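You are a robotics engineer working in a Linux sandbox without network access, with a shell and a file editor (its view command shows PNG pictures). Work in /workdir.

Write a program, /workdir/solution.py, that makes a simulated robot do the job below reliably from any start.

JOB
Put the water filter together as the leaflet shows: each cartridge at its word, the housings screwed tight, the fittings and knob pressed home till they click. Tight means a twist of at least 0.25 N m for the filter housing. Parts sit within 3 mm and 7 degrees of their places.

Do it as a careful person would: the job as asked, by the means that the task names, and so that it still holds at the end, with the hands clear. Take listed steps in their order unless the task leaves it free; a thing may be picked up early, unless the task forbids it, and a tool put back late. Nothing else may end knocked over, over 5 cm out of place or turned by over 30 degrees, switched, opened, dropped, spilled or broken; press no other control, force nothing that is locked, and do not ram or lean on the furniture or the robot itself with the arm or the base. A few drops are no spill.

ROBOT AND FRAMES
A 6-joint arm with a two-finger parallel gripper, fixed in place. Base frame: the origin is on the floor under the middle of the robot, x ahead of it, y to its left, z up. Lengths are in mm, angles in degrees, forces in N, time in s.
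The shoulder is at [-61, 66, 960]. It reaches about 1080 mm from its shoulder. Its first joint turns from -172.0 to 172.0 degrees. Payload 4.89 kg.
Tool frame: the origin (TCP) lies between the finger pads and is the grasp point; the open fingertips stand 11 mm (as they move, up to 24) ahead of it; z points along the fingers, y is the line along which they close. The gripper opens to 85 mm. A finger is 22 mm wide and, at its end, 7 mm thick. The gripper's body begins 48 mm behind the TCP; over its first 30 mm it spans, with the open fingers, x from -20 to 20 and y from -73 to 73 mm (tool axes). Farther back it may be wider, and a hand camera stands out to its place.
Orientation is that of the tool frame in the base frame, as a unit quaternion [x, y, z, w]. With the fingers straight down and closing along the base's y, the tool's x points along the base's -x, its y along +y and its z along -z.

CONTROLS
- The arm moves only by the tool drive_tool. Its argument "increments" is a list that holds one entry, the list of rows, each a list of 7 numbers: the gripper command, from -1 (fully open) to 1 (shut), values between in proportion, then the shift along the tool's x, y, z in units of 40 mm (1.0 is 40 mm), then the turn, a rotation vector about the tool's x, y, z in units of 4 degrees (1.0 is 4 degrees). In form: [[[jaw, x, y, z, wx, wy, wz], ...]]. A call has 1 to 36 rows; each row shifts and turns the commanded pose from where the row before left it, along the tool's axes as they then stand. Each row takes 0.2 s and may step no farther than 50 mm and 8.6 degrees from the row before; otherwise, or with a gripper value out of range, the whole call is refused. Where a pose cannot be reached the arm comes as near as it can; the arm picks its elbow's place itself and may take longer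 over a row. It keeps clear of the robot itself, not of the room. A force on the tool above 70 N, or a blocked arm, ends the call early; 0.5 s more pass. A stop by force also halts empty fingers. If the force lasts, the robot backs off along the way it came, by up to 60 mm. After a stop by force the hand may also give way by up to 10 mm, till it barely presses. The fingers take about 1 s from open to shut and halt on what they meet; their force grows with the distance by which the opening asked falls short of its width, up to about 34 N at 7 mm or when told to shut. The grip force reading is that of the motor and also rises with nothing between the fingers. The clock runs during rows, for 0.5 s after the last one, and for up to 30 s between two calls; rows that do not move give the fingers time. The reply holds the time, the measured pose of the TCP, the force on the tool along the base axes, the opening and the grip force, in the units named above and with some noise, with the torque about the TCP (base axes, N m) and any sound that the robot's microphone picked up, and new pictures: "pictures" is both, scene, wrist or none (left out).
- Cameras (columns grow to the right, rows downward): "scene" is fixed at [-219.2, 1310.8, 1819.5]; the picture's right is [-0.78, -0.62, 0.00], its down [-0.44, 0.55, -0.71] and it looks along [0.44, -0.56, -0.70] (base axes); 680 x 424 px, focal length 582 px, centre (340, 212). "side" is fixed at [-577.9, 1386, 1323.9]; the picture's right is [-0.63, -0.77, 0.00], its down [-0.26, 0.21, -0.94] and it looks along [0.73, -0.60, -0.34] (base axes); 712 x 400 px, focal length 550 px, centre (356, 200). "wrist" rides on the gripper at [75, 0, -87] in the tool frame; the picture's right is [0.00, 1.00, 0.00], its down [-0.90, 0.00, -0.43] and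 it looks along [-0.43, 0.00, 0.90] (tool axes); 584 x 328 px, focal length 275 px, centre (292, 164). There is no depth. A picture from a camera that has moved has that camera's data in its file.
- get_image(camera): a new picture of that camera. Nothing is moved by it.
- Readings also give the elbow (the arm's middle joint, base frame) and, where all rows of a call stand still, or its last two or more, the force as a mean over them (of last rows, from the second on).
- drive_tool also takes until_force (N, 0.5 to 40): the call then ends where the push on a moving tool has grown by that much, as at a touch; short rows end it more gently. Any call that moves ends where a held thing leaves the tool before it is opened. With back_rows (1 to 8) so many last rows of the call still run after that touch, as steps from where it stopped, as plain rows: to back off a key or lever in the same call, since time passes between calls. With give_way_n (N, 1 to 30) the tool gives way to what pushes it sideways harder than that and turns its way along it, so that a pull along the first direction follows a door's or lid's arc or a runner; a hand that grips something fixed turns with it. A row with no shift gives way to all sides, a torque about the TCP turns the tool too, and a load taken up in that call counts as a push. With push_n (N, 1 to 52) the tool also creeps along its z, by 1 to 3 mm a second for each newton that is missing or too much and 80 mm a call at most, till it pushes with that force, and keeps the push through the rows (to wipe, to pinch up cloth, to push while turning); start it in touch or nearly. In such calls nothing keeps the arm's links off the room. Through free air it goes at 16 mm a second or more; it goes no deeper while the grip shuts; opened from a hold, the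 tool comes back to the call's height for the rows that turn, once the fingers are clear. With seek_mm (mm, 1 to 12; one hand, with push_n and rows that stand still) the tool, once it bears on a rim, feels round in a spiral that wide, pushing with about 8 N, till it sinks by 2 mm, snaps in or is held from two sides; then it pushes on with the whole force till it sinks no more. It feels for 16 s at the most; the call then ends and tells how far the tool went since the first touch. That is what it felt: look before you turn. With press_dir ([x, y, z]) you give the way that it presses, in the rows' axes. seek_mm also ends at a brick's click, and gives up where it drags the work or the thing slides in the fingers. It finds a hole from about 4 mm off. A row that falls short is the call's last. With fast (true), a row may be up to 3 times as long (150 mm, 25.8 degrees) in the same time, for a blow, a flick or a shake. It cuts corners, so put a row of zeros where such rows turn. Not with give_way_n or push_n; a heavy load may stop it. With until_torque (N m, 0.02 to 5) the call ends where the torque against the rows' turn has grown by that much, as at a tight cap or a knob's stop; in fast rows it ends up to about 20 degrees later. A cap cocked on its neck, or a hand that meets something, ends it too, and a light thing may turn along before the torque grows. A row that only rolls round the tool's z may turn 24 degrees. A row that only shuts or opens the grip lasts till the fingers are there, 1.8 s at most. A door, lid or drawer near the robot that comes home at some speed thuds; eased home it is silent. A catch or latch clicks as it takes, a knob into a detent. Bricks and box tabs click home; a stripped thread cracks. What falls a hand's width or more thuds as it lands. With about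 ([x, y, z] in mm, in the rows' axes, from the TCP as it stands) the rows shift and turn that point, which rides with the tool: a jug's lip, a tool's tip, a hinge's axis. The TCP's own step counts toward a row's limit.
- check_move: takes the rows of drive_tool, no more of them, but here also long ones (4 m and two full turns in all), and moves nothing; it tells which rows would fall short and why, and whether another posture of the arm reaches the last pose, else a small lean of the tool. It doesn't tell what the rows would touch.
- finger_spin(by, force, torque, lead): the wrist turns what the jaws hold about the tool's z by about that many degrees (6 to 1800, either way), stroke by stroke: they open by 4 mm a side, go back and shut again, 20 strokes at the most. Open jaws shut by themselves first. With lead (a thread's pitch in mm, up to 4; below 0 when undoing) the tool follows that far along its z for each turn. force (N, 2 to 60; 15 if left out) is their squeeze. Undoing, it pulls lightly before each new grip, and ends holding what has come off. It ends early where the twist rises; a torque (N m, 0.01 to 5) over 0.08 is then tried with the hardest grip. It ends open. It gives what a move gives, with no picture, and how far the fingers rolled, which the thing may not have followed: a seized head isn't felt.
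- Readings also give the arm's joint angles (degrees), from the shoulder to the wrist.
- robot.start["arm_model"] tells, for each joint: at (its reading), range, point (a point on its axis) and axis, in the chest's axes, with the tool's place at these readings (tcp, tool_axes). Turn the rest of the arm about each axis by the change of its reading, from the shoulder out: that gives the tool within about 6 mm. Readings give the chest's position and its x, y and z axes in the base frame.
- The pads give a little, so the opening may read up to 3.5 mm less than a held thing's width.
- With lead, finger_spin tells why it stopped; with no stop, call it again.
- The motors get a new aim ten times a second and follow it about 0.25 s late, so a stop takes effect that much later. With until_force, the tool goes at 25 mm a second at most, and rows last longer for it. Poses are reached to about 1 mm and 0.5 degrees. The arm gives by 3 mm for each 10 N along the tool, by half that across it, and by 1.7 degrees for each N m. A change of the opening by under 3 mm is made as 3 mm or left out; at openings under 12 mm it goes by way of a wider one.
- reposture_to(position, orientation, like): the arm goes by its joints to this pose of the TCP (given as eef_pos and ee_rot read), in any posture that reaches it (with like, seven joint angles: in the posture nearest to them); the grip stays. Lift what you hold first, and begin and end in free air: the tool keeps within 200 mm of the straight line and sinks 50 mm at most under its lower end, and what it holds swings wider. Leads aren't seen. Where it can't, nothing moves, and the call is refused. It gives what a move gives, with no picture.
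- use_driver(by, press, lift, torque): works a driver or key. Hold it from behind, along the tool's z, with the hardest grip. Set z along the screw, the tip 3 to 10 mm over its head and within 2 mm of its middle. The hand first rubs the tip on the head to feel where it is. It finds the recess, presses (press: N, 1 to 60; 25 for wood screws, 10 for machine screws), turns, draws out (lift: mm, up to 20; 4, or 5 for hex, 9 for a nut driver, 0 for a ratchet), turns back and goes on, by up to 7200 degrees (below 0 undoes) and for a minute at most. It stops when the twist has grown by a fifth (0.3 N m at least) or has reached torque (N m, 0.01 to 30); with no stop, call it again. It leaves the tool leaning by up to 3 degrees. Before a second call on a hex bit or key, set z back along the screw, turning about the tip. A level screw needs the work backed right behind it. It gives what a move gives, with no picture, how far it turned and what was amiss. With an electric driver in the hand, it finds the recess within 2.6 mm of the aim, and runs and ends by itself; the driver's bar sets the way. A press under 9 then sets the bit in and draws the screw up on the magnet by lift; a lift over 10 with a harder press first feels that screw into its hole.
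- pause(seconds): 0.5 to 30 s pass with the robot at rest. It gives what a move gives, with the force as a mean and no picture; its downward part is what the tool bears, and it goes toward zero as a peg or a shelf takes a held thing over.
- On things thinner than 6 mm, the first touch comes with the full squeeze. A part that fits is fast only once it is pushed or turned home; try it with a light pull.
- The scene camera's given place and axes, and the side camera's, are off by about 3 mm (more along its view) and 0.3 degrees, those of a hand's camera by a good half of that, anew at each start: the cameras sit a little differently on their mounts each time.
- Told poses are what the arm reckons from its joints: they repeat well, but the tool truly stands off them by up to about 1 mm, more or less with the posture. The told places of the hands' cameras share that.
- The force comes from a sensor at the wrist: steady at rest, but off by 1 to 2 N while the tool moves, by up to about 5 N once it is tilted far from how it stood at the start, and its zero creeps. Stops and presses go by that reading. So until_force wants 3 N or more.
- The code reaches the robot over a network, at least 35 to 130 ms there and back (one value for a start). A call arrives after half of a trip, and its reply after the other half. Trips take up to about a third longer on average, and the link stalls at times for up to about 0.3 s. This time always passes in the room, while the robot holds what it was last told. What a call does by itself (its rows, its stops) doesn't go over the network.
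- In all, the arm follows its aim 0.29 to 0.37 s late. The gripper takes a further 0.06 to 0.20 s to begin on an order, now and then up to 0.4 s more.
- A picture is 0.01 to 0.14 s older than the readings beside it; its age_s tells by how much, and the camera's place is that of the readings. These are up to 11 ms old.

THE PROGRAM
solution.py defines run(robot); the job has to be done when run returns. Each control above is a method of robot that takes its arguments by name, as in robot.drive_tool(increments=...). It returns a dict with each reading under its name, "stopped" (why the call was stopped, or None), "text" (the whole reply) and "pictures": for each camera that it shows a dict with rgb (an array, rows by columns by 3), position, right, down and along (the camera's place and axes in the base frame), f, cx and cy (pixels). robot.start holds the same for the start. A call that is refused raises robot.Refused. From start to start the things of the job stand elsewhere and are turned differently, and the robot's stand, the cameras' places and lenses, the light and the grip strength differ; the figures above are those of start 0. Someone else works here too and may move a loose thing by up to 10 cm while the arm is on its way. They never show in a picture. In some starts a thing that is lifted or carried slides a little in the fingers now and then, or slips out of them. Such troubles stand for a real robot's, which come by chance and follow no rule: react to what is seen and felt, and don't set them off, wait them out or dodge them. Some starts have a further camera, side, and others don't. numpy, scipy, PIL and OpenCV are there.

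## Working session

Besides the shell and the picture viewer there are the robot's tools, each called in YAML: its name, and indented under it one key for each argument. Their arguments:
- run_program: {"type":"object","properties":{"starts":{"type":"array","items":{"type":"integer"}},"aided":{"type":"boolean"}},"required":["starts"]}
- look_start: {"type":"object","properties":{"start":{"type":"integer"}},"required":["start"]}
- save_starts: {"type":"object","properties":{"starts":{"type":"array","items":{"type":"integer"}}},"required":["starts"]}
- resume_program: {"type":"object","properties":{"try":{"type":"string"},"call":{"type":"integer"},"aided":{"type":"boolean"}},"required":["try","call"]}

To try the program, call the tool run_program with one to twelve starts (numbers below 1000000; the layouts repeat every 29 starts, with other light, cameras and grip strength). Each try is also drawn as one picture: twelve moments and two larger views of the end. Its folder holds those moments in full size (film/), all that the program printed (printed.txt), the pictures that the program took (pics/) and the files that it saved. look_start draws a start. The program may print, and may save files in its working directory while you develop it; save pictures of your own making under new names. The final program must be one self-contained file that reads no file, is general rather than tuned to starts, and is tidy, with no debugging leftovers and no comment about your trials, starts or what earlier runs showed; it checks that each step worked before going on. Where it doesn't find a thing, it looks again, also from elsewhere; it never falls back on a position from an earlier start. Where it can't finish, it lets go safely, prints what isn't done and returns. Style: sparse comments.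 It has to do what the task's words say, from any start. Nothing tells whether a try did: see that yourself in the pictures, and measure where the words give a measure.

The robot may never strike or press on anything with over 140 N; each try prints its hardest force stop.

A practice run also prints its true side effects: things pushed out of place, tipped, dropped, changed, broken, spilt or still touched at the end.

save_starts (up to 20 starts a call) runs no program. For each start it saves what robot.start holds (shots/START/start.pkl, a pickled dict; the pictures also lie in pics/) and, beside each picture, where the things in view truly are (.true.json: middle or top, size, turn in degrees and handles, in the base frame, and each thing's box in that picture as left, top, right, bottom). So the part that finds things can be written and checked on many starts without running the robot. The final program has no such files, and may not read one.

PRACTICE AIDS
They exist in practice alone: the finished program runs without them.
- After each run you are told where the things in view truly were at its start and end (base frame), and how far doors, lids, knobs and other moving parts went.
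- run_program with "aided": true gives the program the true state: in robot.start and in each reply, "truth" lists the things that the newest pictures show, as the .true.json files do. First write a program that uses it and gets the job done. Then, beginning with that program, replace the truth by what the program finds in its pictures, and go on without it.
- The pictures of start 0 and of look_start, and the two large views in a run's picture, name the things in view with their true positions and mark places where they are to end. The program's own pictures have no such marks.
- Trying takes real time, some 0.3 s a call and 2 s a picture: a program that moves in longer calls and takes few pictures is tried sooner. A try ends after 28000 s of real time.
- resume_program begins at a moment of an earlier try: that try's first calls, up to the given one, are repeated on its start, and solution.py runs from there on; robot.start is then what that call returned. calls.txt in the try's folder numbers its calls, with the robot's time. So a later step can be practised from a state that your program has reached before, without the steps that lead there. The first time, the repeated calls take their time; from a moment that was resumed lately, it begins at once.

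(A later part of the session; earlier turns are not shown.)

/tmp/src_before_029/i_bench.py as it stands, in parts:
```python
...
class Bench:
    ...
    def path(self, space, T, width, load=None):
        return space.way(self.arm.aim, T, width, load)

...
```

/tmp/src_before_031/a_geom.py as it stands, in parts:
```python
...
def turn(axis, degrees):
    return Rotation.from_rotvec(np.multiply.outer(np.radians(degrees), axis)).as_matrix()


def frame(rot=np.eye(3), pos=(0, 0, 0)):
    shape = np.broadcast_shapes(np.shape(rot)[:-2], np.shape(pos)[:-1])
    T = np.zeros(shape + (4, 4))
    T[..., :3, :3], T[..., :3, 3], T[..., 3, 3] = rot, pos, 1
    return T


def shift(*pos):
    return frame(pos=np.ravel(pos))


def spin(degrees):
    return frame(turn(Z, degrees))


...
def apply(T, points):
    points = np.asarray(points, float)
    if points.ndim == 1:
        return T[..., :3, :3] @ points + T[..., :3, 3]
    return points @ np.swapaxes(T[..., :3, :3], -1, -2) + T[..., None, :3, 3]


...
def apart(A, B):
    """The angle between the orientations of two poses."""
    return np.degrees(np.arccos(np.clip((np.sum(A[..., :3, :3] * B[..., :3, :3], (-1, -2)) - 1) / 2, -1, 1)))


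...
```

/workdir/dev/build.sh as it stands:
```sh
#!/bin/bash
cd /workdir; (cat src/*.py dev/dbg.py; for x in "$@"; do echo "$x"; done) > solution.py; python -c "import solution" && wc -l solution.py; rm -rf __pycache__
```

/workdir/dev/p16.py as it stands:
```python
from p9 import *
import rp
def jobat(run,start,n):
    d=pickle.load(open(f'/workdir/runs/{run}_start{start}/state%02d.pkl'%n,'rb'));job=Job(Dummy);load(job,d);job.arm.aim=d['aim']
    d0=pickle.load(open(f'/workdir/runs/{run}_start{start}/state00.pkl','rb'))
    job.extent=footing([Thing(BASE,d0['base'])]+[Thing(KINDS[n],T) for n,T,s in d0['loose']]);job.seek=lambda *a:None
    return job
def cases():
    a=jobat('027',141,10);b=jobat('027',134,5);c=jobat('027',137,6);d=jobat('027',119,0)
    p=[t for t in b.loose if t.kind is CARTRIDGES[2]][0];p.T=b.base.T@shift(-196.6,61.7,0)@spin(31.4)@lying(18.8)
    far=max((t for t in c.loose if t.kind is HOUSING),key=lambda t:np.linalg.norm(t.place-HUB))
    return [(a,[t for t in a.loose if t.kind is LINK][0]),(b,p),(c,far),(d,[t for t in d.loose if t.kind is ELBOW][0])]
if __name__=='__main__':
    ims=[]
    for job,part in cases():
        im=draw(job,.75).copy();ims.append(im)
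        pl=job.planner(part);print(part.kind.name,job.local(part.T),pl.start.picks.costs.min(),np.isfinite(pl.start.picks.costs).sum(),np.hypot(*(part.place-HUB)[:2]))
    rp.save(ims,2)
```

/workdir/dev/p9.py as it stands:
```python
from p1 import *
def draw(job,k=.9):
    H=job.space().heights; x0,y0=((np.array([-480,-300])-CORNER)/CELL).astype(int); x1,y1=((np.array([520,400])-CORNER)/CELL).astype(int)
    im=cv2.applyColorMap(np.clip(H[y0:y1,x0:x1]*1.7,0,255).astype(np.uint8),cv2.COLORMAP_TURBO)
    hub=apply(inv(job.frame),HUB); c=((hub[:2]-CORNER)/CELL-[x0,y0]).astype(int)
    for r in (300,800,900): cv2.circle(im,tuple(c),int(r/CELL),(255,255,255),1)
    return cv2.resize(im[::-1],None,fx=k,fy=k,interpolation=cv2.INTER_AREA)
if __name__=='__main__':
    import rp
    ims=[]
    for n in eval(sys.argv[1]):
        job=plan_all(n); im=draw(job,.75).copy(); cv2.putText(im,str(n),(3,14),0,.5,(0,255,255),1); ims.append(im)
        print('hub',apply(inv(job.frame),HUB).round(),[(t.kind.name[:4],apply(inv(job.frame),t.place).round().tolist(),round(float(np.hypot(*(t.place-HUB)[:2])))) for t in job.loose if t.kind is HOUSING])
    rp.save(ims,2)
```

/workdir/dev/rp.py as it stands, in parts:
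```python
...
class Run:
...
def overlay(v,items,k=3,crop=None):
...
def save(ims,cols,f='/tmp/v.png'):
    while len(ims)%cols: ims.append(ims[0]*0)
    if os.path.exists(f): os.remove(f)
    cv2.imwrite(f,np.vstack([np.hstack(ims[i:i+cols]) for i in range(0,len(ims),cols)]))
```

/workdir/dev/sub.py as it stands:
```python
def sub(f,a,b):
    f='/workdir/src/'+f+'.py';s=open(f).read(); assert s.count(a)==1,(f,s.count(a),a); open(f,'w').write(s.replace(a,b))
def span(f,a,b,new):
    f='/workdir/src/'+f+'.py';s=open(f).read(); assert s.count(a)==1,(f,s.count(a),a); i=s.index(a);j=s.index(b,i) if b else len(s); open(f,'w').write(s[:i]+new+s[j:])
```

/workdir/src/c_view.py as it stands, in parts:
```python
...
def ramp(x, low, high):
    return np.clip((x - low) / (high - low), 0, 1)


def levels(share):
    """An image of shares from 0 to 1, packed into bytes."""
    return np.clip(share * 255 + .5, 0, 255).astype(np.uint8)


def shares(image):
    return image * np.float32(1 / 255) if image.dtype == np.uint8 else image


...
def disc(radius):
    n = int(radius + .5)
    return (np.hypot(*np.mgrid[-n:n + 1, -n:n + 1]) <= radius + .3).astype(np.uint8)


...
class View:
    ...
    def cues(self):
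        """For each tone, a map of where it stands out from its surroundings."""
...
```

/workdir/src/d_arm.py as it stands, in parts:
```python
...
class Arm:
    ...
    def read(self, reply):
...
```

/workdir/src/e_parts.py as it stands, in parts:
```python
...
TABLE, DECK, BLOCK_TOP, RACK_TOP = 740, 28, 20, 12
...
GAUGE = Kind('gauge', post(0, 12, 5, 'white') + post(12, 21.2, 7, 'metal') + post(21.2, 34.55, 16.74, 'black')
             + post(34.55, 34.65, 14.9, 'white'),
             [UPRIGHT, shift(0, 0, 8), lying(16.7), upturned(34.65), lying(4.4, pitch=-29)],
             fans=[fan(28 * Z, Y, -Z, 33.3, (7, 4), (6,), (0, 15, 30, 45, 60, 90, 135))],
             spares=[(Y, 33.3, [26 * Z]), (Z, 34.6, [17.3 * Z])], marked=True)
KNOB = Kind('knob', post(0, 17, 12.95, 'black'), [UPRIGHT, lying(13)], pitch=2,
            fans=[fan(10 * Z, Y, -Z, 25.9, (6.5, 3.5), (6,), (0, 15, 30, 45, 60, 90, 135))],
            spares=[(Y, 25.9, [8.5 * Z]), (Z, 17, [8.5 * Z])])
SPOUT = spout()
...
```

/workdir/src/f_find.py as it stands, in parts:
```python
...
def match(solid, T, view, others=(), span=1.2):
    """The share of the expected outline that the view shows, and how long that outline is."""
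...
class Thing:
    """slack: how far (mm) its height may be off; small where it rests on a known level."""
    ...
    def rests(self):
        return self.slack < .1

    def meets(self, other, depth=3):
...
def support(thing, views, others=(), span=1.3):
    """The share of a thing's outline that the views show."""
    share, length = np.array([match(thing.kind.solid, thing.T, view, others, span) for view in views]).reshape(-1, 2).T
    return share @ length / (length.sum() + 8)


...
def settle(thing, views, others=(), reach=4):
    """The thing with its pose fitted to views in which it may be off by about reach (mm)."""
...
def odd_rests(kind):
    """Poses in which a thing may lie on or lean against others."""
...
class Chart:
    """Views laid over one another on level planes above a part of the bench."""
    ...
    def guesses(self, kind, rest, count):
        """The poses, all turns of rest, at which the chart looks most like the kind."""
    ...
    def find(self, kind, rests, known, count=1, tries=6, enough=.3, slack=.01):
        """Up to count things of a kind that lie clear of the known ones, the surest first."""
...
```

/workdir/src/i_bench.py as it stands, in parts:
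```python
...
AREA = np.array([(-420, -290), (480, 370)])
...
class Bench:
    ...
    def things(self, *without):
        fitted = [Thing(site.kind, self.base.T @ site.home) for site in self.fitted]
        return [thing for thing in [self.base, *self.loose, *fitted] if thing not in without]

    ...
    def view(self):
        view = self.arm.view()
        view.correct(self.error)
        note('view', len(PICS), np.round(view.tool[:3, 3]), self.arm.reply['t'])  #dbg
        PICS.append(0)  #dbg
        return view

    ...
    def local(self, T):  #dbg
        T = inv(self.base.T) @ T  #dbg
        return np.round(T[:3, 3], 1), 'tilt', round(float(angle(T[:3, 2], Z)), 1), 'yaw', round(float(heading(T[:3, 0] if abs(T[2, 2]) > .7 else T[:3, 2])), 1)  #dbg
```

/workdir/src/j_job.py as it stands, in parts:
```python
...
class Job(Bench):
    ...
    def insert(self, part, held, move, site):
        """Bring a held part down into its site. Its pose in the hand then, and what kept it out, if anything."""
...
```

View /tmp/v.png

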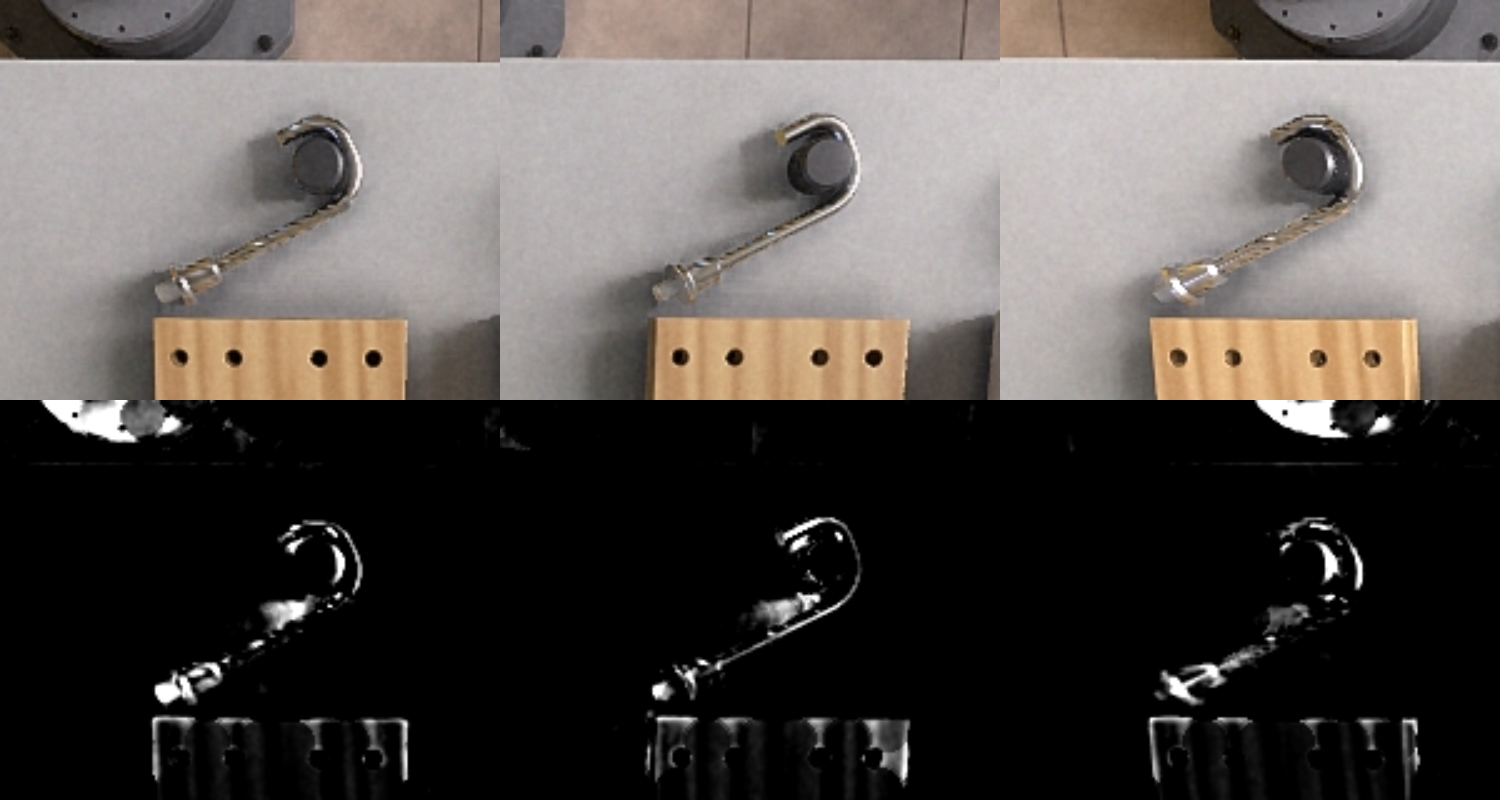

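```bash
cd /workdir/dev; export OMP_NUM_THREADS=1; cat > p44.py <<'E'
from p16 import *
import sys,re
def variants(v):
    plain=shares(v.tones['grey']); k=disc(np.clip(11*v.f/(v.eye[2]-TABLE),3,25))
    floor=cv2.morphologyEx(v.light,cv2.MORPH_OPEN,k); roof=cv2.morphologyEx(v.light,cv2.MORPH_CLOSE,k)
    k2=disc(np.clip(7*v.f/(v.eye[2]-TABLE),3,25))
    floor2=cv2.morphologyEx(v.light,cv2.MORPH_OPEN,k2); roof2=cv2.morphologyEx(v.light,cv2.MORPH_CLOSE,k2)
    up=ramp(v.light/(floor+.05),1.03,1.35)
    down=ramp(roof/(v.light+.05),1.03,1.35)
    down2=ramp(roof2/(v.light+.05),1.03,1.35)
    return [levels(up*plain),levels(np.maximum(up,down)*plain),levels(np.maximum(up,down2)*plain),levels(np.maximum(up,.6*down2)*plain),levels(ramp(roof2/(floor2+.05),1.1,1.6)*plain)]
dirs=sorted(glob.glob('/workdir/runs/04[012]_start*')+glob.glob('/workdir/runs/039_start*'))[int(sys.argv[1])::2]
for d in dirs:
    run,start=re.match(r'.*/(\d+)_start(\d+)',d).groups()
    try: job=jobat(run,start,0); r=rp.Run(run,start,0)
    except Exception as e: print(d,e); continue
    views=[r.view(i,85) for i in range(1,13)]
    sp=[t for t in job.loose if t.kind is SPOUT]
    T=job.frame@shift(330.6,-79.4,0)@spin(-154)@SPOUT.rests[1] if start=='1058' else sp[0].T if sp else None
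    if T is None: continue
    P=apply(T,SPOUT.middle); V=[variants(v) for v in views]; out=[]
    for n in range(5):
        for v,x in zip(views,V): v.cues['metal']=x[n]
        chart=Chart(views,job.frame,*AREA)
        g=sorted([g for rest in SPOUT.rests[:2] for g in chart.guesses(SPOUT,rest,42)],key=lambda g:-g[0])
        ok=[(i,s) for i,(s,S) in enumerate(g) if np.linalg.norm(apply(S,SPOUT.middle)-P)<10 and apart(S,T)<12]
        far=[s for s,S in g if np.linalg.norm(apply(S,SPOUT.middle)-P)>40]
        out.append('%3s %.2f/%.2f'%(ok[0][0] if ok else '-',ok[0][1] if ok else 0,far[0]))
    print(start,int(start)%29,' | '.join(out),flush=True)
E
(python p44.py 0 > /tmp/o0 2>&1 & python p44.py 1 > /tmp/o1 2>&1; wait); cat /tmp/o0 /tmp/o1 | sort
```

```text
1008 22   0 0.68/0.37 |  12 0.40/0.49 |   1 0.48/0.49 |   0 0.56/0.40 |   1 0.40/0.44
1009 23   0 0.70/0.44 |   0 0.48/0.48 |   0 0.59/0.42 |   0 0.63/0.42 |   0 0.58/0.35
1010 24   0 0.74/0.45 |   0 0.50/0.45 |   0 0.60/0.42 |   0 0.65/0.41 |   0 0.60/0.38
1011 25   0 0.76/0.42 |   2 0.46/0.48 |   0 0.58/0.45 |   0 0.65/0.38 |   0 0.56/0.43
1012 26   0 0.72/0.42 |   0 0.53/0.40 |   0 0.63/0.38 |   0 0.66/0.39 |   0 0.52/0.35
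1013 27   - 0.00/0.44 |   - 0.00/0.42 |   - 0.00/0.41 |   - 0.00/0.41 |   - 0.00/0.36
1014 28   0 0.51/0.47 |   0 0.47/0.43 |   0 0.56/0.42 |   0 0.54/0.44 |   0 0.42/0.38
1015 0   0 0.55/0.40 |   4 0.44/0.46 |   0 0.50/0.48 |   0 0.51/0.39 |   4 0.42/0.46
1016 1   0 0.61/0.40 |   0 0.46/0.41 |   0 0.57/0.36 |   0 0.58/0.38 |   0 0.35/0.32
1017 2   0 0.55/0.43 |   6 0.40/0.45 |   0 0.47/0.43 |   0 0.48/0.42 |   3 0.34/0.38
1018 3   0 0.64/0.45 |   0 0.49/0.47 |   0 0.63/0.42 |   0 0.63/0.41 |   0 0.53/0.39
1019 4   0 0.59/0.38 |   1 0.44/0.45 |   0 0.47/0.39 |   0 0.51/0.35 |   1 0.37/0.38
1020 5   0 0.72/0.39 |   0 0.48/0.45 |   0 0.62/0.45 |   0 0.65/0.35 |   0 0.55/0.42
1021 6   0 0.58/0.38 |   - 0.00/0.41 |   0 0.47/0.38 |   0 0.50/0.34 |   1 0.34/0.35
1022 7   0 0.70/0.40 |   0 0.47/0.42 |   0 0.58/0.42 |   0 0.61/0.38 |   0 0.48/0.39
1023 8   0 0.63/0.46 |   0 0.53/0.48 |   0 0.59/0.46 |   0 0.60/0.42 |   0 0.63/0.44
1024 9   0 0.81/0.41 |   0 0.50/0.42 |   0 0.56/0.41 |   0 0.65/0.41 |   0 0.58/0.35
1025 10   0 0.52/0.40 |   - 0.00/0.43 |   1 0.40/0.43 |   0 0.43/0.34 |  32 0.28/0.38
1026 11   0 0.64/0.43 |   - 0.00/0.40 |   0 0.55/0.40 |   0 0.57/0.41 |   0 0.46/0.36
1027 12   0 0.73/0.45 |  27 0.37/0.47 |   0 0.46/0.42 |   0 0.56/0.39 |   0 0.47/0.38
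1028 13   0 0.68/0.42 |   1 0.46/0.46 |   0 0.56/0.45 |   0 0.61/0.41 |   0 0.58/0.42
1029 14   0 0.40/0.38 |  38 0.35/0.50 |  14 0.39/0.46 |   0 0.39/0.37 |  48 0.26/0.43
1030 15   0 0.70/0.45 |   0 0.48/0.44 |   0 0.59/0.41 |   0 0.63/0.41 |   0 0.54/0.37
1031 16   0 0.79/0.44 |   0 0.49/0.44 |   0 0.61/0.42 |   0 0.68/0.41 |   0 0.53/0.37
1032 17   - 0.00/0.45 |   - 0.00/0.41 |   - 0.00/0.41 |   - 0.00/0.42 |   - 0.00/0.38
1033 18   0 0.79/0.48 |   0 0.50/0.47 |   0 0.60/0.40 |   0 0.67/0.43 |   0 0.62/0.39
1036 21   0 0.56/0.44 |  18 0.40/0.44 |   0 0.46/0.45 |   0 0.50/0.39 |   0 0.44/0.41
1040 25   0 0.77/0.46 |   2 0.44/0.48 |   0 0.52/0.45 |   0 0.60/0.44 |   0 0.59/0.38
1042 27   - 0.00/0.44 |   - 0.00/0.40 |   - 0.00/0.41 |   - 0.00/0.42 |   - 0.00/0.36
1047 3   0 0.67/0.41 |   0 0.49/0.45 |   0 0.62/0.39 |   0 0.63/0.37 |   0 0.48/0.38
1057 13   0 0.55/0.37 |   0 0.44/0.44 |   0 0.50/0.44 |   0 0.51/0.36 |   2 0.37/0.42
1058 14   - 0.00/0.44 |  38 0.37/0.50 |  41 0.35/0.47 |  68 0.27/0.41 |  49 0.30/0.46
```

```bash
cd /workdir/dev; export OMP_NUM_THREADS=1; python - <<'E'
s=open('p44.py').read()
a=s.index("    return [levels"); b=s.index("dirs=")
s=s[:a]+'''    L=np.log(v.colour+20); fine=np.abs(cv2.GaussianBlur(L,(0,0),.6)-cv2.GaussianBlur(L,(0,0),1.3)).max(2); fine=cv2.GaussianBlur(fine,(0,0),.8)
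    n=np.percentile(fine,40)
    tex=ramp(fine,2.5*n,2.5*n+.04)
    n2=2*int(np.clip(14*v.f/(v.eye[2]-TABLE),3,30))+1
    med=cv2.medianBlur(v.rgb,n2).astype(np.float32); dev=ramp(np.abs(np.log((v.colour+20)/(med+20))).max(2),.06,.25)
    return [levels(np.maximum(up*plain,.6*down2)),levels(tex),levels(np.maximum(up*plain,.6*tex)),levels(np.maximum(up*plain,.6*dev)),levels((up*plain+tex)/2)]
'''+s[b:]
open('p45.py','w').write(s)
E
(python p45.py 0 > /tmp/o0 2>&1 & python p45.py 1 > /tmp/o1 2>&1; wait); cat /tmp/o0 /tmp/o1 | sort
```

```text
1008 22   0 0.56/0.40 |   0 0.50/0.47 |   0 0.64/0.41 |   0 0.53/0.38 |   0 0.59/0.36
1009 23   0 0.63/0.42 |   0 0.76/0.52 |   0 0.74/0.46 |   0 0.61/0.40 |   0 0.73/0.40
1010 24   0 0.65/0.42 |   0 0.77/0.49 |   0 0.74/0.45 |   0 0.63/0.41 |   0 0.75/0.41
1011 25   0 0.65/0.38 |   0 0.65/0.50 |   0 0.70/0.43 |   0 0.63/0.38 |   0 0.70/0.41
1012 26   0 0.66/0.39 |   0 0.63/0.42 |   0 0.71/0.39 |   0 0.63/0.38 |   0 0.67/0.36
1013 27   - 0.00/0.41 |   - 0.00/0.46 |   - 0.00/0.42 |   - 0.00/0.38 |   - 0.00/0.34
1014 28   0 0.54/0.43 |   0 0.81/0.53 |   0 0.65/0.43 |   0 0.51/0.40 |   0 0.66/0.38
1015 0   0 0.51/0.39 |   0 0.65/0.47 |   0 0.59/0.41 |   0 0.50/0.37 |   0 0.60/0.35
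1016 1   0 0.58/0.38 |   0 0.59/0.46 |   0 0.63/0.39 |   0 0.53/0.35 |   0 0.59/0.33
1017 2   0 0.48/0.41 |   0 0.56/0.48 |   0 0.57/0.44 |   0 0.49/0.41 |   0 0.55/0.37
1018 3   0 0.63/0.41 |   0 0.74/0.51 |   0 0.69/0.45 |   0 0.58/0.38 |   0 0.69/0.39
1019 4   0 0.51/0.35 |   0 0.58/0.47 |   0 0.61/0.42 |   0 0.49/0.35 |   0 0.58/0.34
1020 5   0 0.65/0.35 |   0 0.70/0.45 |   0 0.71/0.41 |   0 0.61/0.34 |   0 0.70/0.37
1021 6   0 0.50/0.34 |   0 0.51/0.43 |   0 0.56/0.40 |   0 0.46/0.34 |   0 0.54/0.33
1022 7   0 0.61/0.38 |   0 0.68/0.51 |   0 0.71/0.42 |   0 0.59/0.38 |   0 0.68/0.37
1023 8   0 0.60/0.41 |   0 0.74/0.51 |   0 0.68/0.45 |   0 0.58/0.40 |   0 0.69/0.38
1024 9   0 0.65/0.41 |   0 0.58/0.42 |   0 0.73/0.42 |   0 0.61/0.41 |   0 0.69/0.36
1025 10   0 0.43/0.34 |   1 0.50/0.55 |   0 0.53/0.41 |   0 0.42/0.34 |   0 0.49/0.33
1026 11   0 0.57/0.41 |   0 0.59/0.44 |   0 0.66/0.41 |   0 0.54/0.40 |   0 0.61/0.33
1027 12   0 0.55/0.39 |   0 0.50/0.50 |   0 0.61/0.45 |   0 0.53/0.38 |   0 0.61/0.39
1028 13   0 0.61/0.42 |   0 0.75/0.51 |   0 0.72/0.44 |   0 0.60/0.41 |   0 0.71/0.39
1029 14   0 0.39/0.37 |   0 0.66/0.49 |   0 0.52/0.38 |   0 0.41/0.35 |   0 0.52/0.35
1030 15   0 0.63/0.41 |   0 0.75/0.50 |   0 0.73/0.42 |   0 0.63/0.39 |   0 0.72/0.36
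1031 16   0 0.68/0.41 |   0 0.67/0.52 |   0 0.76/0.44 |   0 0.63/0.40 |   0 0.73/0.36
1032 17   - 0.00/0.42 |   - 0.00/0.49 |   - 0.00/0.42 |   - 0.00/0.38 |   - 0.00/0.35
1033 18   0 0.67/0.43 |   0 0.71/0.48 |   0 0.78/0.48 |   0 0.66/0.43 |   0 0.75/0.45
1036 21   0 0.50/0.39 |   0 0.53/0.51 |   0 0.56/0.44 |   0 0.48/0.38 |   0 0.54/0.37
1040 25   0 0.61/0.44 |   0 0.70/0.55 |   0 0.71/0.46 |   0 0.61/0.45 |   0 0.73/0.40
1042 27   - 0.00/0.42 |   - 0.00/0.43 |   - 0.00/0.41 |   - 0.00/0.40 |   - 0.00/0.31
1047 3   0 0.63/0.37 |   0 0.67/0.48 |   0 0.73/0.41 |   0 0.58/0.36 |   0 0.67/0.35
1057 13   0 0.51/0.36 |   0 0.66/0.50 |   0 0.60/0.38 |   0 0.49/0.37 |   0 0.60/0.33
1058 14  72 0.28/0.41 |   0 0.63/0.50 |   3 0.40/0.42 |  12 0.34/0.38 |   0 0.39/0.35
```

```bash
cd /workdir/dev; export OMP_NUM_THREADS=1; grep -n "metal" ../src/*.py; cat > /tmp/e.py <<'E'
import sys; sys.path.insert(0,'/workdir/dev')
from sub import sub
sub('c_view','''        return {**self.tones, 'black': dark, 'hole': dark,
''','''        logs = np.log(self.colour + 20)
        fine = np.abs(cv2.GaussianBlur(logs, (0, 0), .6) - cv2.GaussianBlur(logs, (0, 0), 1.3)).max(2)
        fine = cv2.GaussianBlur(fine, (0, 0), .8)
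        streaks = ramp(fine - 2.5 * np.percentile(fine, 40), 0, .04)
        return {**self.tones, 'black': dark, 'hole': dark,
''')
sub('c_view','''levels(ramp(self.light / (floor + .05), 1.03, 1.35) * plain)}''','''levels(.4 * ramp(self.light / (floor + .05), 1.03, 1.35) * plain + .6 * streaks)}''')
E
cp -r ../src /tmp/src_before; python /tmp/e.py; ./build.sh; cat > p46.py <<'E'
from p16 import *
import sys,re
dirs=sorted(glob.glob('/workdir/runs/04[012]_start*')+glob.glob('/workdir/runs/039_start*'))[int(sys.argv[1])::2]
for d in dirs:
    run,start=re.match(r'.*/(\d+)_start(\d+)',d).groups()
    job=jobat(run,start,0); r=rp.Run(run,start,0)
    views=[r.view(i,85) for i in range(1,13)]
    chart=Chart(views,job.frame,*AREA); out=[]
    for kind in (GAUGE,SPOUT):
        sp=[t for t in job.loose if t.kind is kind]
        T=job.frame@shift(330.6,-79.4,0)@spin(-154)@SPOUT.rests[1] if start=='1058' and kind is SPOUT else sp[0].T if sp else None
        known=[t for t in job.things() if t.kind not in (GAUGE,KNOB,SPOUT)]
        f=chart.find(kind,kind.rests[:2],known,1)
        how='first'
        if not f or np.linalg.norm(f[0].place-apply(T,kind.middle))>15: f=chart.find(kind,kind.rests,known,1,40,.27); how='rests'
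        if not f or np.linalg.norm(f[0].place-apply(T,kind.middle))>15: f=chart.find(kind,odd_rests(kind),known,1,12,.27,3); how='odd'
        out.append('%s %s %.2f off %.1f %.1f'%(kind.name,how,f[0].share,np.linalg.norm(f[0].place-apply(T,kind.middle)),apart(f[0].T,T)) if f else kind.name+' none')
    print(start,int(start)%29,' | '.join(out),[l for l in r.log if l.startswith('survey')][0][-60:],flush=True)
E
(python p46.py 0 > /tmp/o0 2>&1 & python p46.py 1 > /tmp/o1 2>&1; wait); cat /tmp/o0 /tmp/o1 | sort
```

```text
../src/a_geom.py:86:         'grey', 'metal', 'glass', 'paper', 'hole']
../src/c_view.py:122:                'metal': levels(ramp(self.light / (floor + .05), 1.03, 1.35) * plain)}
../src/c_view.py:236:        busy = np.isin(self.inner, (TONE['metal'], TONE['paper']))
../src/e_parts.py:9:PORTS = {-130: 'blue', -100: 'red', -68: 'green', -40: 'green', 0: 'black', 40: 'green', 68: 'green', 130: 'metal'}
../src/e_parts.py:77:    pieces = post(0, 12, 5, 'white') + post(12, 15.5, 11.7, 'metal') + post(15.5, 32.1, 7.7, 'metal')
../src/e_parts.py:86:    return Kind('spout', pieces + pipe(path, 4.2, 'metal'), on_collar + over_edge, 360, fans=fans, spares=spares)
../src/e_parts.py:119:GAUGE = Kind('gauge', post(0, 12, 5, 'white') + post(12, 21.2, 7, 'metal') + post(21.2, 34.55, 16.74, 'black')
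../src/f_find.py:78:        if tone != 'metal':
2671 solution.py
1008 22 gauge first 0.67 off 0.0 0.0 | spout first 0.58 off 0.0 0.0 top', 0.84), ('gaug', 0.67), ('knob', 0.74), ('spou', 0.59)]
1009 23 gauge first 0.54 off 0.0 0.0 | spout first 0.59 off 0.0 0.0 top', 0.77), ('gaug', 0.54), ('knob', 0.86), ('spou', 0.59)]
1010 24 gauge first 0.65 off 0.0 0.0 | spout first 0.53 off 0.0 0.0 stop', 0.89), ('gaug', 0.65), ('knob', 0.8), ('spou', 0.53)]
1011 25 gauge first 0.58 off 0.0 0.0 | spout first 0.55 off 0.0 0.0 top', 0.88), ('gaug', 0.58), ('knob', 0.82), ('spou', 0.55)]
1012 26 gauge first 0.51 off 0.0 0.0 | spout first 0.53 off 0.0 0.0 top', 0.62), ('gaug', 0.52), ('knob', 0.75), ('spou', 0.53)]
1013 27 gauge first 0.59 off 0.0 0.0 | spout odd 0.45 off 3.7 13.8 lbo', 0.75), ('stop', 0.79), ('gaug', 0.59), ('knob', 0.79)]
1014 28 gauge first 0.67 off 0.0 0.0 | spout first 0.59 off 0.0 0.0 'stop', 0.9), ('gaug', 0.67), ('knob', 0.9), ('spou', 0.58)]
1015 0 gauge first 0.67 off 0.0 0.0 | spout first 0.58 off 0.0 0.0 top', 0.77), ('gaug', 0.67), ('knob', 0.79), ('spou', 0.58)]
1016 1 gauge first 0.62 off 0.0 0.0 | spout first 0.61 off 0.0 0.0 top', 0.78), ('gaug', 0.62), ('knob', 0.75), ('spou', 0.61)]
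1017 2 gauge first 0.64 off 0.0 0.0 | spout first 0.49 off 0.1 0.3 top', 0.76), ('gaug', 0.64), ('knob', 0.88), ('spou', 0.49)]
1018 3 gauge first 0.63 off 0.0 0.0 | spout first 0.54 off 0.0 0.0 top', 0.86), ('gaug', 0.63), ('knob', 0.88), ('spou', 0.54)]
1019 4 gauge first 0.67 off 0.0 0.0 | spout first 0.45 off 0.9 0.7 top', 0.67), ('gaug', 0.67), ('knob', 0.68), ('spou', 0.45)]
1020 5 gauge first 0.72 off 0.0 0.0 | spout first 0.54 off 0.0 0.0 top', 0.84), ('gaug', 0.71), ('knob', 0.85), ('spou', 0.54)]
1021 6 gauge first 0.59 off 0.0 0.0 | spout first 0.45 off 0.3 0.3 top', 0.84), ('gaug', 0.59), ('knob', 0.82), ('spou', 0.45)]
1022 7 gauge first 0.55 off 0.0 0.0 | spout first 0.54 off 0.0 0.0 top', 0.85), ('gaug', 0.55), ('knob', 0.91), ('spou', 0.55)]
1023 8 gauge first 0.72 off 0.0 0.0 | spout first 0.57 off 0.0 0.0 top', 0.84), ('gaug', 0.73), ('knob', 0.83), ('spou', 0.56)]
1024 9 gauge first 0.51 off 0.0 0.0 | spout first 0.44 off 1.3 0.6 top', 0.73), ('gaug', 0.51), ('knob', 0.74), ('spou', 0.44)]
1025 10 gauge first 0.37 off 0.9 0.0 | spout first 0.46 off 0.4 0.1 stop', 0.69), ('gaug', 0.37), ('knob', 0.8), ('spou', 0.46)]
1026 11 gauge first 0.58 off 0.0 0.0 | spout first 0.49 off 0.0 0.0 top', 0.84), ('gaug', 0.58), ('knob', 0.86), ('spou', 0.49)]
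1027 12 gauge first 0.72 off 0.0 0.0 | spout first 0.55 off 0.0 0.0 top', 0.81), ('gaug', 0.72), ('knob', 0.91), ('spou', 0.55)]
1028 13 gauge first 0.71 off 0.0 0.0 | spout first 0.50 off 0.0 0.0 'stop', 0.8), ('gaug', 0.71), ('knob', 0.92), ('spou', 0.5)]
1029 14 gauge first 0.52 off 0.0 0.0 | spout first 0.50 off 0.1 0.1 stop', 0.7), ('gaug', 0.52), ('knob', 0.55), ('spou', 0.51)]
1030 15 gauge first 0.59 off 0.0 0.0 | spout first 0.56 off 0.0 0.0 top', 0.85), ('gaug', 0.59), ('knob', 0.85), ('spou', 0.56)]
1031 16 gauge first 0.53 off 0.0 0.0 | spout first 0.58 off 0.0 0.0 top', 0.84), ('gaug', 0.53), ('knob', 0.82), ('spou', 0.58)]
1032 17 gauge first 0.63 off 0.0 0.0 | spout first 0.34 off 8.4 14.9 top', 0.79), ('gaug', 0.63), ('knob', 0.37), ('spou', 0.35)]
1033 18 gauge first 0.70 off 0.0 0.0 | spout first 0.53 off 0.0 0.0 stop', 0.74), ('gaug', 0.7), ('knob', 0.87), ('spou', 0.53)]
1036 21 gauge first 0.62 off 0.0 0.0 | spout first 0.50 off 0.0 0.0 stop', 0.77), ('gaug', 0.62), ('knob', 0.82), ('spou', 0.5)]
1040 25 gauge first 0.66 off 0.0 0.0 | spout first 0.41 off 0.2 0.4 top', 0.88), ('gaug', 0.66), ('knob', 0.93), ('spou', 0.41)]
1042 27 gauge first 0.52 off 0.0 0.0 | spout odd 0.35 off 0.7 20.0 elbo', 0.66), ('stop', 0.8), ('gaug', 0.52), ('knob', 0.76)]
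1047 3 gauge first 0.62 off 0.0 0.0 | spout first 0.56 off 0.0 0.0 top', 0.83), ('gaug', 0.62), ('knob', 0.88), ('spou', 0.57)]
1057 13 gauge first 0.56 off 0.0 0.0 | spout first 0.54 off 0.0 0.2 top', 0.77), ('gaug', 0.56), ('knob', 0.81), ('spou', 0.53)]
1058 14 gauge first 0.60 off 0.0 0.0 | spout first 0.54 off 2.9 0.5 elbo', 0.83), ('stop', 0.74), ('gaug', 0.6), ('knob', 0.43)]
```

```bash
cd /workdir/dev; export OMP_NUM_THREADS=1; cat > p47.py <<'E'
from p16 import *
import time
job=jobat('042',1058,0); r=rp.Run('042',1058,0)
views=[r.view(i,85) for i in range(1,13)]
chart=Chart(views,job.frame,*AREA)
job.loose=[t for t in job.loose if t.kind not in (KNOB,SPOUT)]
for kind in (KNOB,SPOUT):
    f=chart.find(kind,kind.rests[:2],job.things(),1); print(kind.name,[(round(x.share,2),job.local(x.T)) for x in f]); job.loose+=f
job.loose=[t for t in job.loose if t.kind is not KNOB]
f=chart.find(KNOB,KNOB.rests,job.things(),2,40,.27); print([(round(x.share,2),job.local(x.T)) for x in f])
def admit(thing,idx,w=50):
    job.look_round=lambda *a:[r.view(i,w) for i in idx]
    t=time.time(); k=job.admit(thing)
    if k: job.loose.remove(k); print(idx,job.local(k.T),k.rests,round(support(k,[r.view(i,w) for i in idx]),2),round(time.time()-t,1))
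    else: print(idx,None)
    return k
k=admit(Thing(KNOB,job.base.T@shift(251.6,-151.1,7.8)@spin(93.9)@frame(turn(Y,47))),(170,171))
k2=admit(f[0],(170,171))
vs=[r.view(i,50) for i in (170,171)]
u=settle(Thing(KNOB,job.base.T@shift(247,-145,0)),vs); print(job.local(u.T),support(u,vs))
rp.save([rp.overlay(v,[(KNOB.solid,x.T,(0,255,255))],5,(400,400)) for x in (k,u) for v in vs],4)
E
python p47.py; grep -n "view 17[01]" -A3 ../runs/042_start1058/log.txt | head -20; sed -n '/^KNOB/,/^$/p' ../src/e_parts.py
```

```text
knob [(np.float64(0.43), (array([-389.5,   49.8,   13.1]), 'tilt', 90.3, 'yaw', -83.2))]
spout [(np.float64(0.54), (array([330.3, -76.1,  12.3]), 'tilt', 94.1, 'yaw', -153.5))]
[(np.float64(0.43), (array([-389.5,   49.8,   13.1]), 'tilt', 90.3, 'yaw', -83.2)), (np.float64(0.3), (array([-327.6, -203.4,   13. ]), 'tilt', 90.0, 'yaw', 179.1))]
(170, 171) (array([ 250.4, -150.2,    6.1]), 'tilt', 40.2, 'yaw', 93.7) False 0.47 3.4
(170, 171) None
(array([ 248. , -148.7,   -0. ]), 'tilt', 0.0, 'yaw', 0.0) 0.36968004904641616
550:view 170 [ 344. -416.  838.] 1028.2
551:view 171 [ 296. -429.  857.] 1029.9
552-admit knob 0.44 False (array([ 251.6, -151.1,    7.8]), 'tilt', 47.1, 'yaw', 93.9)
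553-CARRY knob (array([ 251.6, -151.1,    7.8]), 'tilt', 47.1, 'yaw', 93.9) to (array([ 98., -42.,  30.]), 'tilt', 0.0, 'yaw', 150.0) seated cost 6.4 gape 37.9 tilts [ 2. 45.]
554-view 172 [ 278. -414.  865.] 1035.0
KNOB = Kind('knob', post(0, 17, 12.95, 'black'), [UPRIGHT, lying(13)], pitch=2,
            fans=[fan(10 * Z, Y, -Z, 25.9, (6.5, 3.5), (6,), (0, 15, 30, 45, 60, 90, 135))],
            spares=[(Y, 25.9, [8.5 * Z]), (Z, 17, [8.5 * Z])])
SPOUT = spout()
```

View /tmp/v.png

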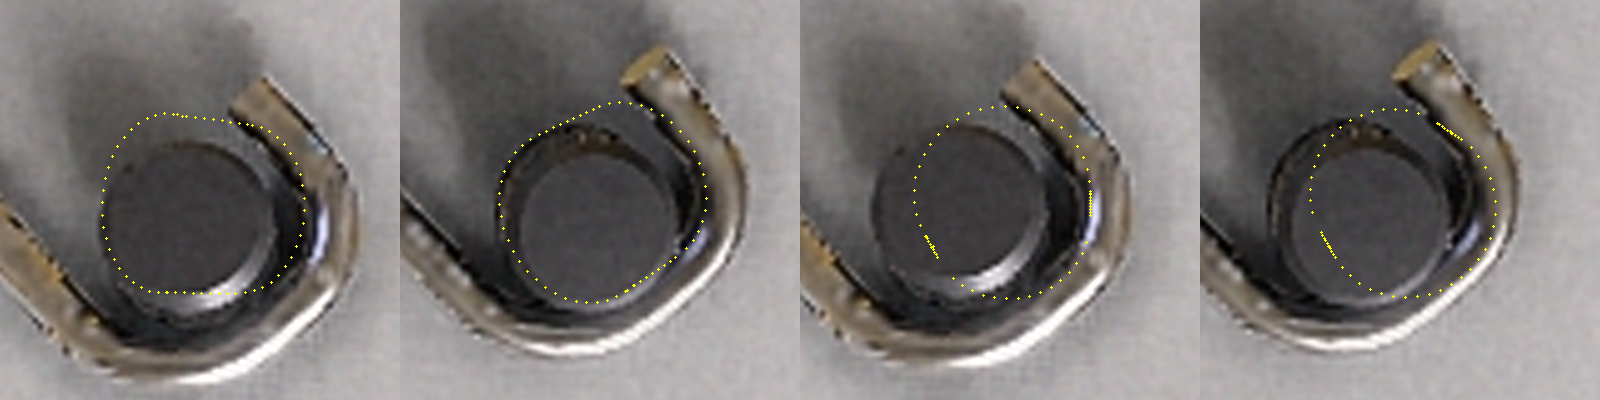

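```bash
cd /workdir/dev; export OMP_NUM_THREADS=1; sed -n 165,270p ../src/c_view.py; cat > p48.py <<'E'
from p16 import *
import time
job=jobat('042',1058,0); r=rp.Run('042',1058,0)
views=[r.view(i,85) for i in range(1,13)]
chart=Chart(views,job.frame,*AREA)
job.loose=[t for t in job.loose if t.kind not in (KNOB,SPOUT)]
job.loose+=chart.find(SPOUT,SPOUT.rests[:2],job.things(),1)
f=chart.find(KNOB,KNOB.rests,job.things(),2,40,.27); print([(a,b,c.tolist()) for a,b,c in Chart.log if abs(c[0]-247)<30 and abs(c[1]+145)<30],len(Chart.log))
vs=[r.view(i,50) for i in (170,171)]
for y in (-140,-142,-144):
  for oth in ((),[(SPOUT.solid,job.loose[-1].T)]):
    u=settle(Thing(KNOB,job.base.T@shift(247,y,0)),vs,oth,2); print(job.local(u.T),support(u,vs,oth),u.meets(job.loose[-1]),u.meets(job.loose[-1],.5))
k=settle(Thing(KNOB,job.base.T@shift(247,-140,0)),vs,oth,2)
rp.save([rp.overlay(v,[(KNOB.solid,k.T,(0,255,255)),(SPOUT.solid,job.loose[-1].T,(0,0,255))],4,(600,600)) for v in vs],2)
E
python p48.py
```

```text
        return depth

    def shows(self, points, others=(), margin=4):
        points = np.asarray(points, float).reshape(-1, 3)
        reach = np.linalg.norm(points - self.eye, axis=1)
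        return (self.inside(self.project(points), margin)
                & (self.screened(unit(points - self.eye), others) > reach - 2))

    def tone_at(self, tone, uv):
        """How well the picture at uv (points by places by 2) suits each point's tone."""
        out = np.ones(uv.shape[:-1], np.float32)
        for t in np.unique(tone):
            if TONES[t] in self.tones:
                out[tone == t] = sample(self.tones[TONES[t]], uv[tone == t])
        return out


# ---------------------------------------------------------------- fitting models to pictures

BRIGHTNESS = np.array([{'hand': -2, 'black': -2, 'hole': -2, 'white': 1}.get(t, 0) for t in TONES])
VIVID = np.array([t in ('red', 'green', 'blue', 'orange', 'wood') for t in TONES])


class Outline:
    """The edges that a solid at pose T should show in a view."""

    def __init__(self, view, solid, T, others=()):
        self.view = view
        points = apply(T, solid.outline(apply(inv(T), view.eye)))
        uv = view.project(points)
        index = np.flatnonzero(view.inside(uv, 3))
        points, uv = points[index], uv[index]
        run = view.project(points + .1 * solid.runs[index] @ T[:3, :3].T) - uv
        normal = unit(run[:, ::-1] * [1, -1])
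        reach = np.linalg.norm(points - view.eye, axis=1)
        keep = np.linalg.norm(run, axis=1) > .02 * view.f / reach
        rays = view.rays(np.vstack([uv - .3 * normal, uv + .3 * normal, uv - 1.6 * normal, uv + 1.6 * normal]))
        depth, piece = (x.reshape(4, -1) for x in view.cast(solid, T, rays))
        play = 4 + .8 * np.abs(solid.limb[index])
        mine = (piece[:2] == solid.owner[index]) & (np.abs(depth[:2] - reach) < play)
        flip = mine[1] & ~mine[0]
        tone = solid.tone[piece]
        inner, outer = np.where(flip, tone[3], tone[2]), np.where(flip, tone[2], tone[3])
        keep &= (mine[0] ^ mine[1]) & (tone[0] != tone[1]) & (inner != outer) & (inner > 0)
        keep &= (tone[0] == tone[2]) & (tone[1] == tone[3]) & (inner != TONE['glass'])
        keep &= depth[:2].min(0) > reach - play
        normal[flip] *= -1
        keep = np.flatnonzero(keep)
        rays = view.rays(np.vstack([uv[keep] - 2 * normal[keep], uv[keep] + 2 * normal[keep]]))
        keep = keep[view.screened(rays, others).reshape(2, -1).min(0) > reach[keep]]
        self.index, self.points, self.uv, self.normal = index[keep], points[keep], uv[keep], normal[keep]
        self.inner, self.outer = inner[keep], outer[keep]
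        self.zoom = view.zoom(reach[keep].mean()) if len(keep) else 1

    def __len__(self):
        return len(self.index)

    def evidence(self, uv):
        """How much each place (points by places by 2) looks like its edge, and the contrast there."""
        view, n = self.view, self.normal[:, None]
        step = sample(view.colour, uv - .7 * n) - sample(view.colour, uv + .7 * n)
        contrast = np.sqrt(np.sum(step ** 2, -1)) / view.level
        within, without = uv - 1.7 * n, uv + 1.7 * n
        suits, spills = view.tone_at(self.inner, within), view.tone_at(self.inner, without)
        beyond = view.tone_at(self.outer, without)
        light, light_beyond = sample(view.light, within), sample(view.light, without)
        rise, black = light - light_beyond, self.inner == TONE['black']
        # Black parts are glossy, and mirror some of what is around them.
        dusky = ramp(light[black] / (light_beyond[black] + .01), .85, .6) * sample(view.tones['grey'], within[black])
        suits[black] = np.maximum(suits[black], GLOSS * dusky)
        sign = np.sign(BRIGHTNESS[self.inner] - BRIGHTNESS[self.outer])[:, None]
        vivid, vivid_beyond = VIVID[self.inner][:, None], VIVID[self.outer][:, None]
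        gate = np.where(vivid, np.clip(suits - spills * (self.outer != TONE['hole'])[:, None], 0, 1),
                        suits * np.where(vivid_beyond | (sign == 0), 1, ramp(sign * rise, -.02, .08)))
        gate = gate * (.3 + .7 * beyond)
        busy = np.isin(self.inner, (TONE['metal'], TONE['paper']))
        if busy.any():
            step = sample(view.colour, without[busy]) - sample(view.colour, uv[busy] + 3.2 * n[busy])
            gate[busy] /= 1 + np.sum(step ** 2, -1) / (.1 * view.level) ** 2
        if TONE['paper'] in self.inner:
            gate *= .3 + .7 * sample(view.bare, uv + 9 * n)
        return gate * contrast ** 2 / (contrast ** 2 + .1 ** 2), contrast

    def search(self, span):
        """For each point: where along its normal the edge lies, and how sure that is."""
        span = span * self.zoom
        s = np.arange(-np.ceil(span) - .5, np.ceil(span) + .6, .5)
        strength, contrast = self.evidence(self.uv[:, None] + s[:, None] * self.normal[:, None])
        left, mid, right = contrast[:, :-2], contrast[:, 1:-1], contrast[:, 2:]
        strength = strength[:, 1:-1] * ((mid >= left) & (mid > right))
        k = np.argmax(strength * (mid + .02) ** .25 * np.exp(-.5 * (s[1:-1] / span) ** 2), 1)
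        i = np.arange(len(k))
        fine = .25 * (left - right)[i, k] / np.minimum((left - 2 * mid + right)[i, k], -1e-6)
        return s[1:-1][k] + np.clip(fine, -.3, .3), strength[i, k]

    def rates(self):
        """How the edge's place (px) changes as each point moves (mm)."""
        view = self.view
        p = (self.points - view.eye) @ view.R
        g = np.column_stack([self.normal, -np.sum(self.normal * p[:, :2], 1) / p[:, 2]])
        return (g * (view.f / p[:, 2:])) @ view.R.T
[(np.float64(0.3), 0.51, [251.0, -148.0, 13.0]), (np.float64(0.21), 0.48, [242.0, -126.0, 13.0]), (np.float64(0.33), 0.48, [249.0, -146.0, 9.0]), (np.float64(0.26), 0.46, [248.0, -135.0, 8.0]), (np.float64(0.36), 0.45, [249.0, -146.0, 9.0])] 56
(array([ 247.5, -141.9,   -0. ]), 'tilt', 0.0, 'yaw', 0.0) 0.3605871105351351 False False
(array([ 247.7, -141.7,   -0. ]), 'tilt', 0.0, 'yaw', 0.0) 0.3713432143175863 False False
(array([ 247.5, -141.9,    0. ]), 'tilt', 0.0, 'yaw', 0.0) 0.360143146433404 False False
(array([ 247.7, -141.7,    0. ]), 'tilt', 0.0, 'yaw', 0.0) 0.3713016759370815 False False
(array([ 247.5, -141.9,    0. ]), 'tilt', 0.0, 'yaw', 0.0) 0.36031667680813284 False False
(array([ 247.7, -141.7,    0. ]), 'tilt', 0.0, 'yaw', 0.0) 0.37134424379747405 False False
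```

View /tmp/v.png

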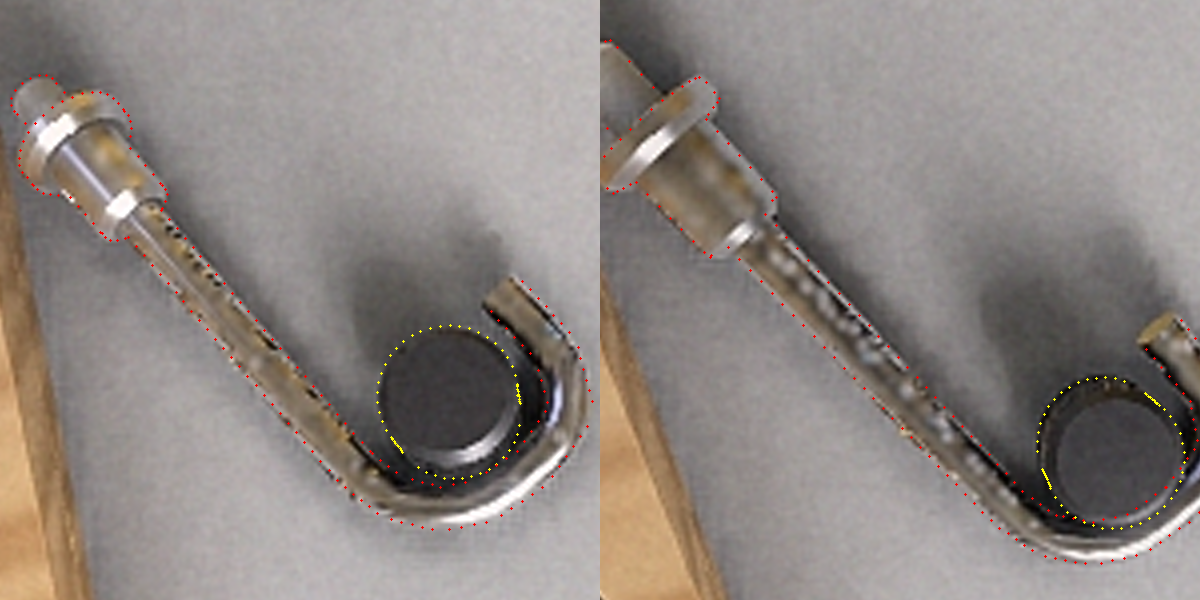

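```bash
cd /workdir/dev; sed -n 140,166p ../src/c_view.py; sed -n 84,150p ../src/a_geom.py; grep -n "KIT" ../src/*.py
```

```text
        return max(1, self.f / distance / 1.3)

    def project(self, points):
        p = (np.asarray(points, float) - self.eye) @ self.R
        return self.f * p[..., :2] / np.maximum(p[..., 2:], 1e-3) + self.middle

    def rays(self, uv):
        uv = (np.asarray(uv, float) - self.middle) / self.f
        return unit(np.concatenate([uv, np.ones_like(uv[..., :1])], -1) @ self.R.T)

    def ground(self, uv, z):
        ray = self.rays(uv)
        return self.eye + ray * ((z - self.eye[2]) / np.minimum(ray[..., 2], -1e-6))[..., None]

    def inside(self, uv, margin=2):
        return np.all((uv >= margin) & (uv <= self.size - 1 - margin), -1)

    def cast(self, solid, T, rays):
        return solid.cast(apply(inv(T), self.eye), rays @ T[:3, :3])

    def screened(self, rays, others=()):
        """How far each ray goes before it meets the fingers or one of the others."""
        depth = np.full(len(rays), np.inf)
        for solid, T in ([(self.fingers, self.tool)] if self.fingers else []) + list(others):
            depth = np.minimum(depth, self.cast(solid, T, rays)[0])
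        return depth


TONES = ['none', 'hand', 'red', 'green', 'blue', 'orange', 'wood', 'white', 'black',
         'grey', 'metal', 'glass', 'paper', 'hole']
TONE = {name: i for i, name in enumerate(TONES)}


def rod(a, b, r, tone, bore=0, ends=True):
    return [('rod', np.array(a, float), np.array(b, float), r, bore, TONE[tone], ends)]


def post(z0, z1, r, tone, bore=0, at=(0, 0)):
    return rod((*at, z0), (*at, z1), r, tone, bore)


def pipe(path, r, tone):
    path = np.array(path, float)
    return [p for a, b in zip(path, path[1:])
            for p in rod(a - .1 * r * unit(b - a), b + .1 * r * unit(b - a), r, tone, ends=False)]


def bend(x, z, r, start, stop, n=4):
    a = np.radians(np.linspace(start, stop, n + 1))
    return [(x + r * np.cos(t), 0, z + r * np.sin(t)) for t in a]


def box(low, high, tone, T=np.eye(4), edges=True):
    low, high = np.array(low, float), np.array(high, float)
    return [('box', T @ shift((low + high) / 2), np.abs(high - low) / 2, TONE[tone], edges)]


class Solid:
    """A union of rods and boxes, with its possible outline and points on its surface."""

    def __init__(self, pieces, pitch=2.5):
        rods = [p[1:] for p in pieces if p[0] == 'rod']
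        boxes = [p[1:] for p in pieces if p[0] == 'box']
        self.a, self.b = (np.array([r[i] for r in rods]).reshape(-1, 3) for i in (0, 1))
        self.r, self.bore = (np.array([r[i] for r in rods], float) for i in (2, 3))
        self.length = np.linalg.norm(self.b - self.a, axis=1)
        self.axis = unit(self.b - self.a)
        self.to_box = inv(np.array([b[0] for b in boxes]).reshape(-1, 4, 4))
        self.half = np.array([b[1] for b in boxes]).reshape(-1, 3)
        self.round = not boxes and not self.a[:, :2].any() and not self.b[:, :2].any()
        self.tone = np.array([r[4] for r in rods] + [b[2] for b in boxes] + [0])
        lines = []
        for k, (a, b, r, bore, _, ends) in enumerate(rods):
            u, v = across(self.axis[k])
            n = int(self.length[k] / pitch) + 1
            for side, t in itertools.product((-r, r), (np.arange(n) + .5) / n):
                lines.append((*(a + t * (b - a)), *self.axis[k], side, k))
            for end, radius in itertools.product((a, b) if ends else (), (r, bore) if bore else (r,)):
                for t in np.linspace(0, 2 * np.pi, int(2 * np.pi * radius / pitch) + 4, endpoint=False):
                    lines.append((*(end + radius * (u * np.cos(t) + v * np.sin(t))),
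                                  *(v * np.cos(t) - u * np.sin(t)), 0, k))
        for k, (T, half, _, edges) in enumerate(boxes):
            for i, s, t in itertools.product(range(3) if edges else (), (-1, 1), (-1, 1)):
                n = int(half[i] / pitch / 1.5) + 1
                for w in (np.arange(n) + .5) / n * 2 - 1:
                    lines.append((*apply(T, np.roll([w, s, t], i) * half), *T[:3, i], 0, len(rods) + k))
        lines = np.array(lines).reshape(-1, 8)
        self.spots, self.runs, self.limb = lines[:, :3], lines[:, 3:6], lines[:, 6]
        self.owner = lines[:, 7].astype(int)
        self.skins = {}

    def outline(self, eye):
        """Points that may lie on an outline as seen from eye."""
        ray = self.spots - eye
../src/i_bench.py:13:KIT = [(HOUSING, 3), *((kind, 1) for kind in CARTRIDGES[::-1]), (SEAL, 3), (LINK, 2), (ELBOW, 1), (STOPPER, 1),
../src/i_bench.py:126:        for kind, count in [(BLOCK, 1), (RACK, 1), *KIT]:
../src/i_bench.py:132:        self.strange = strange_heights(views, T, self.things(), all(self.count(kind) == count for kind, count in KIT))
../src/i_bench.py:153:        for kind, count in KIT:
```

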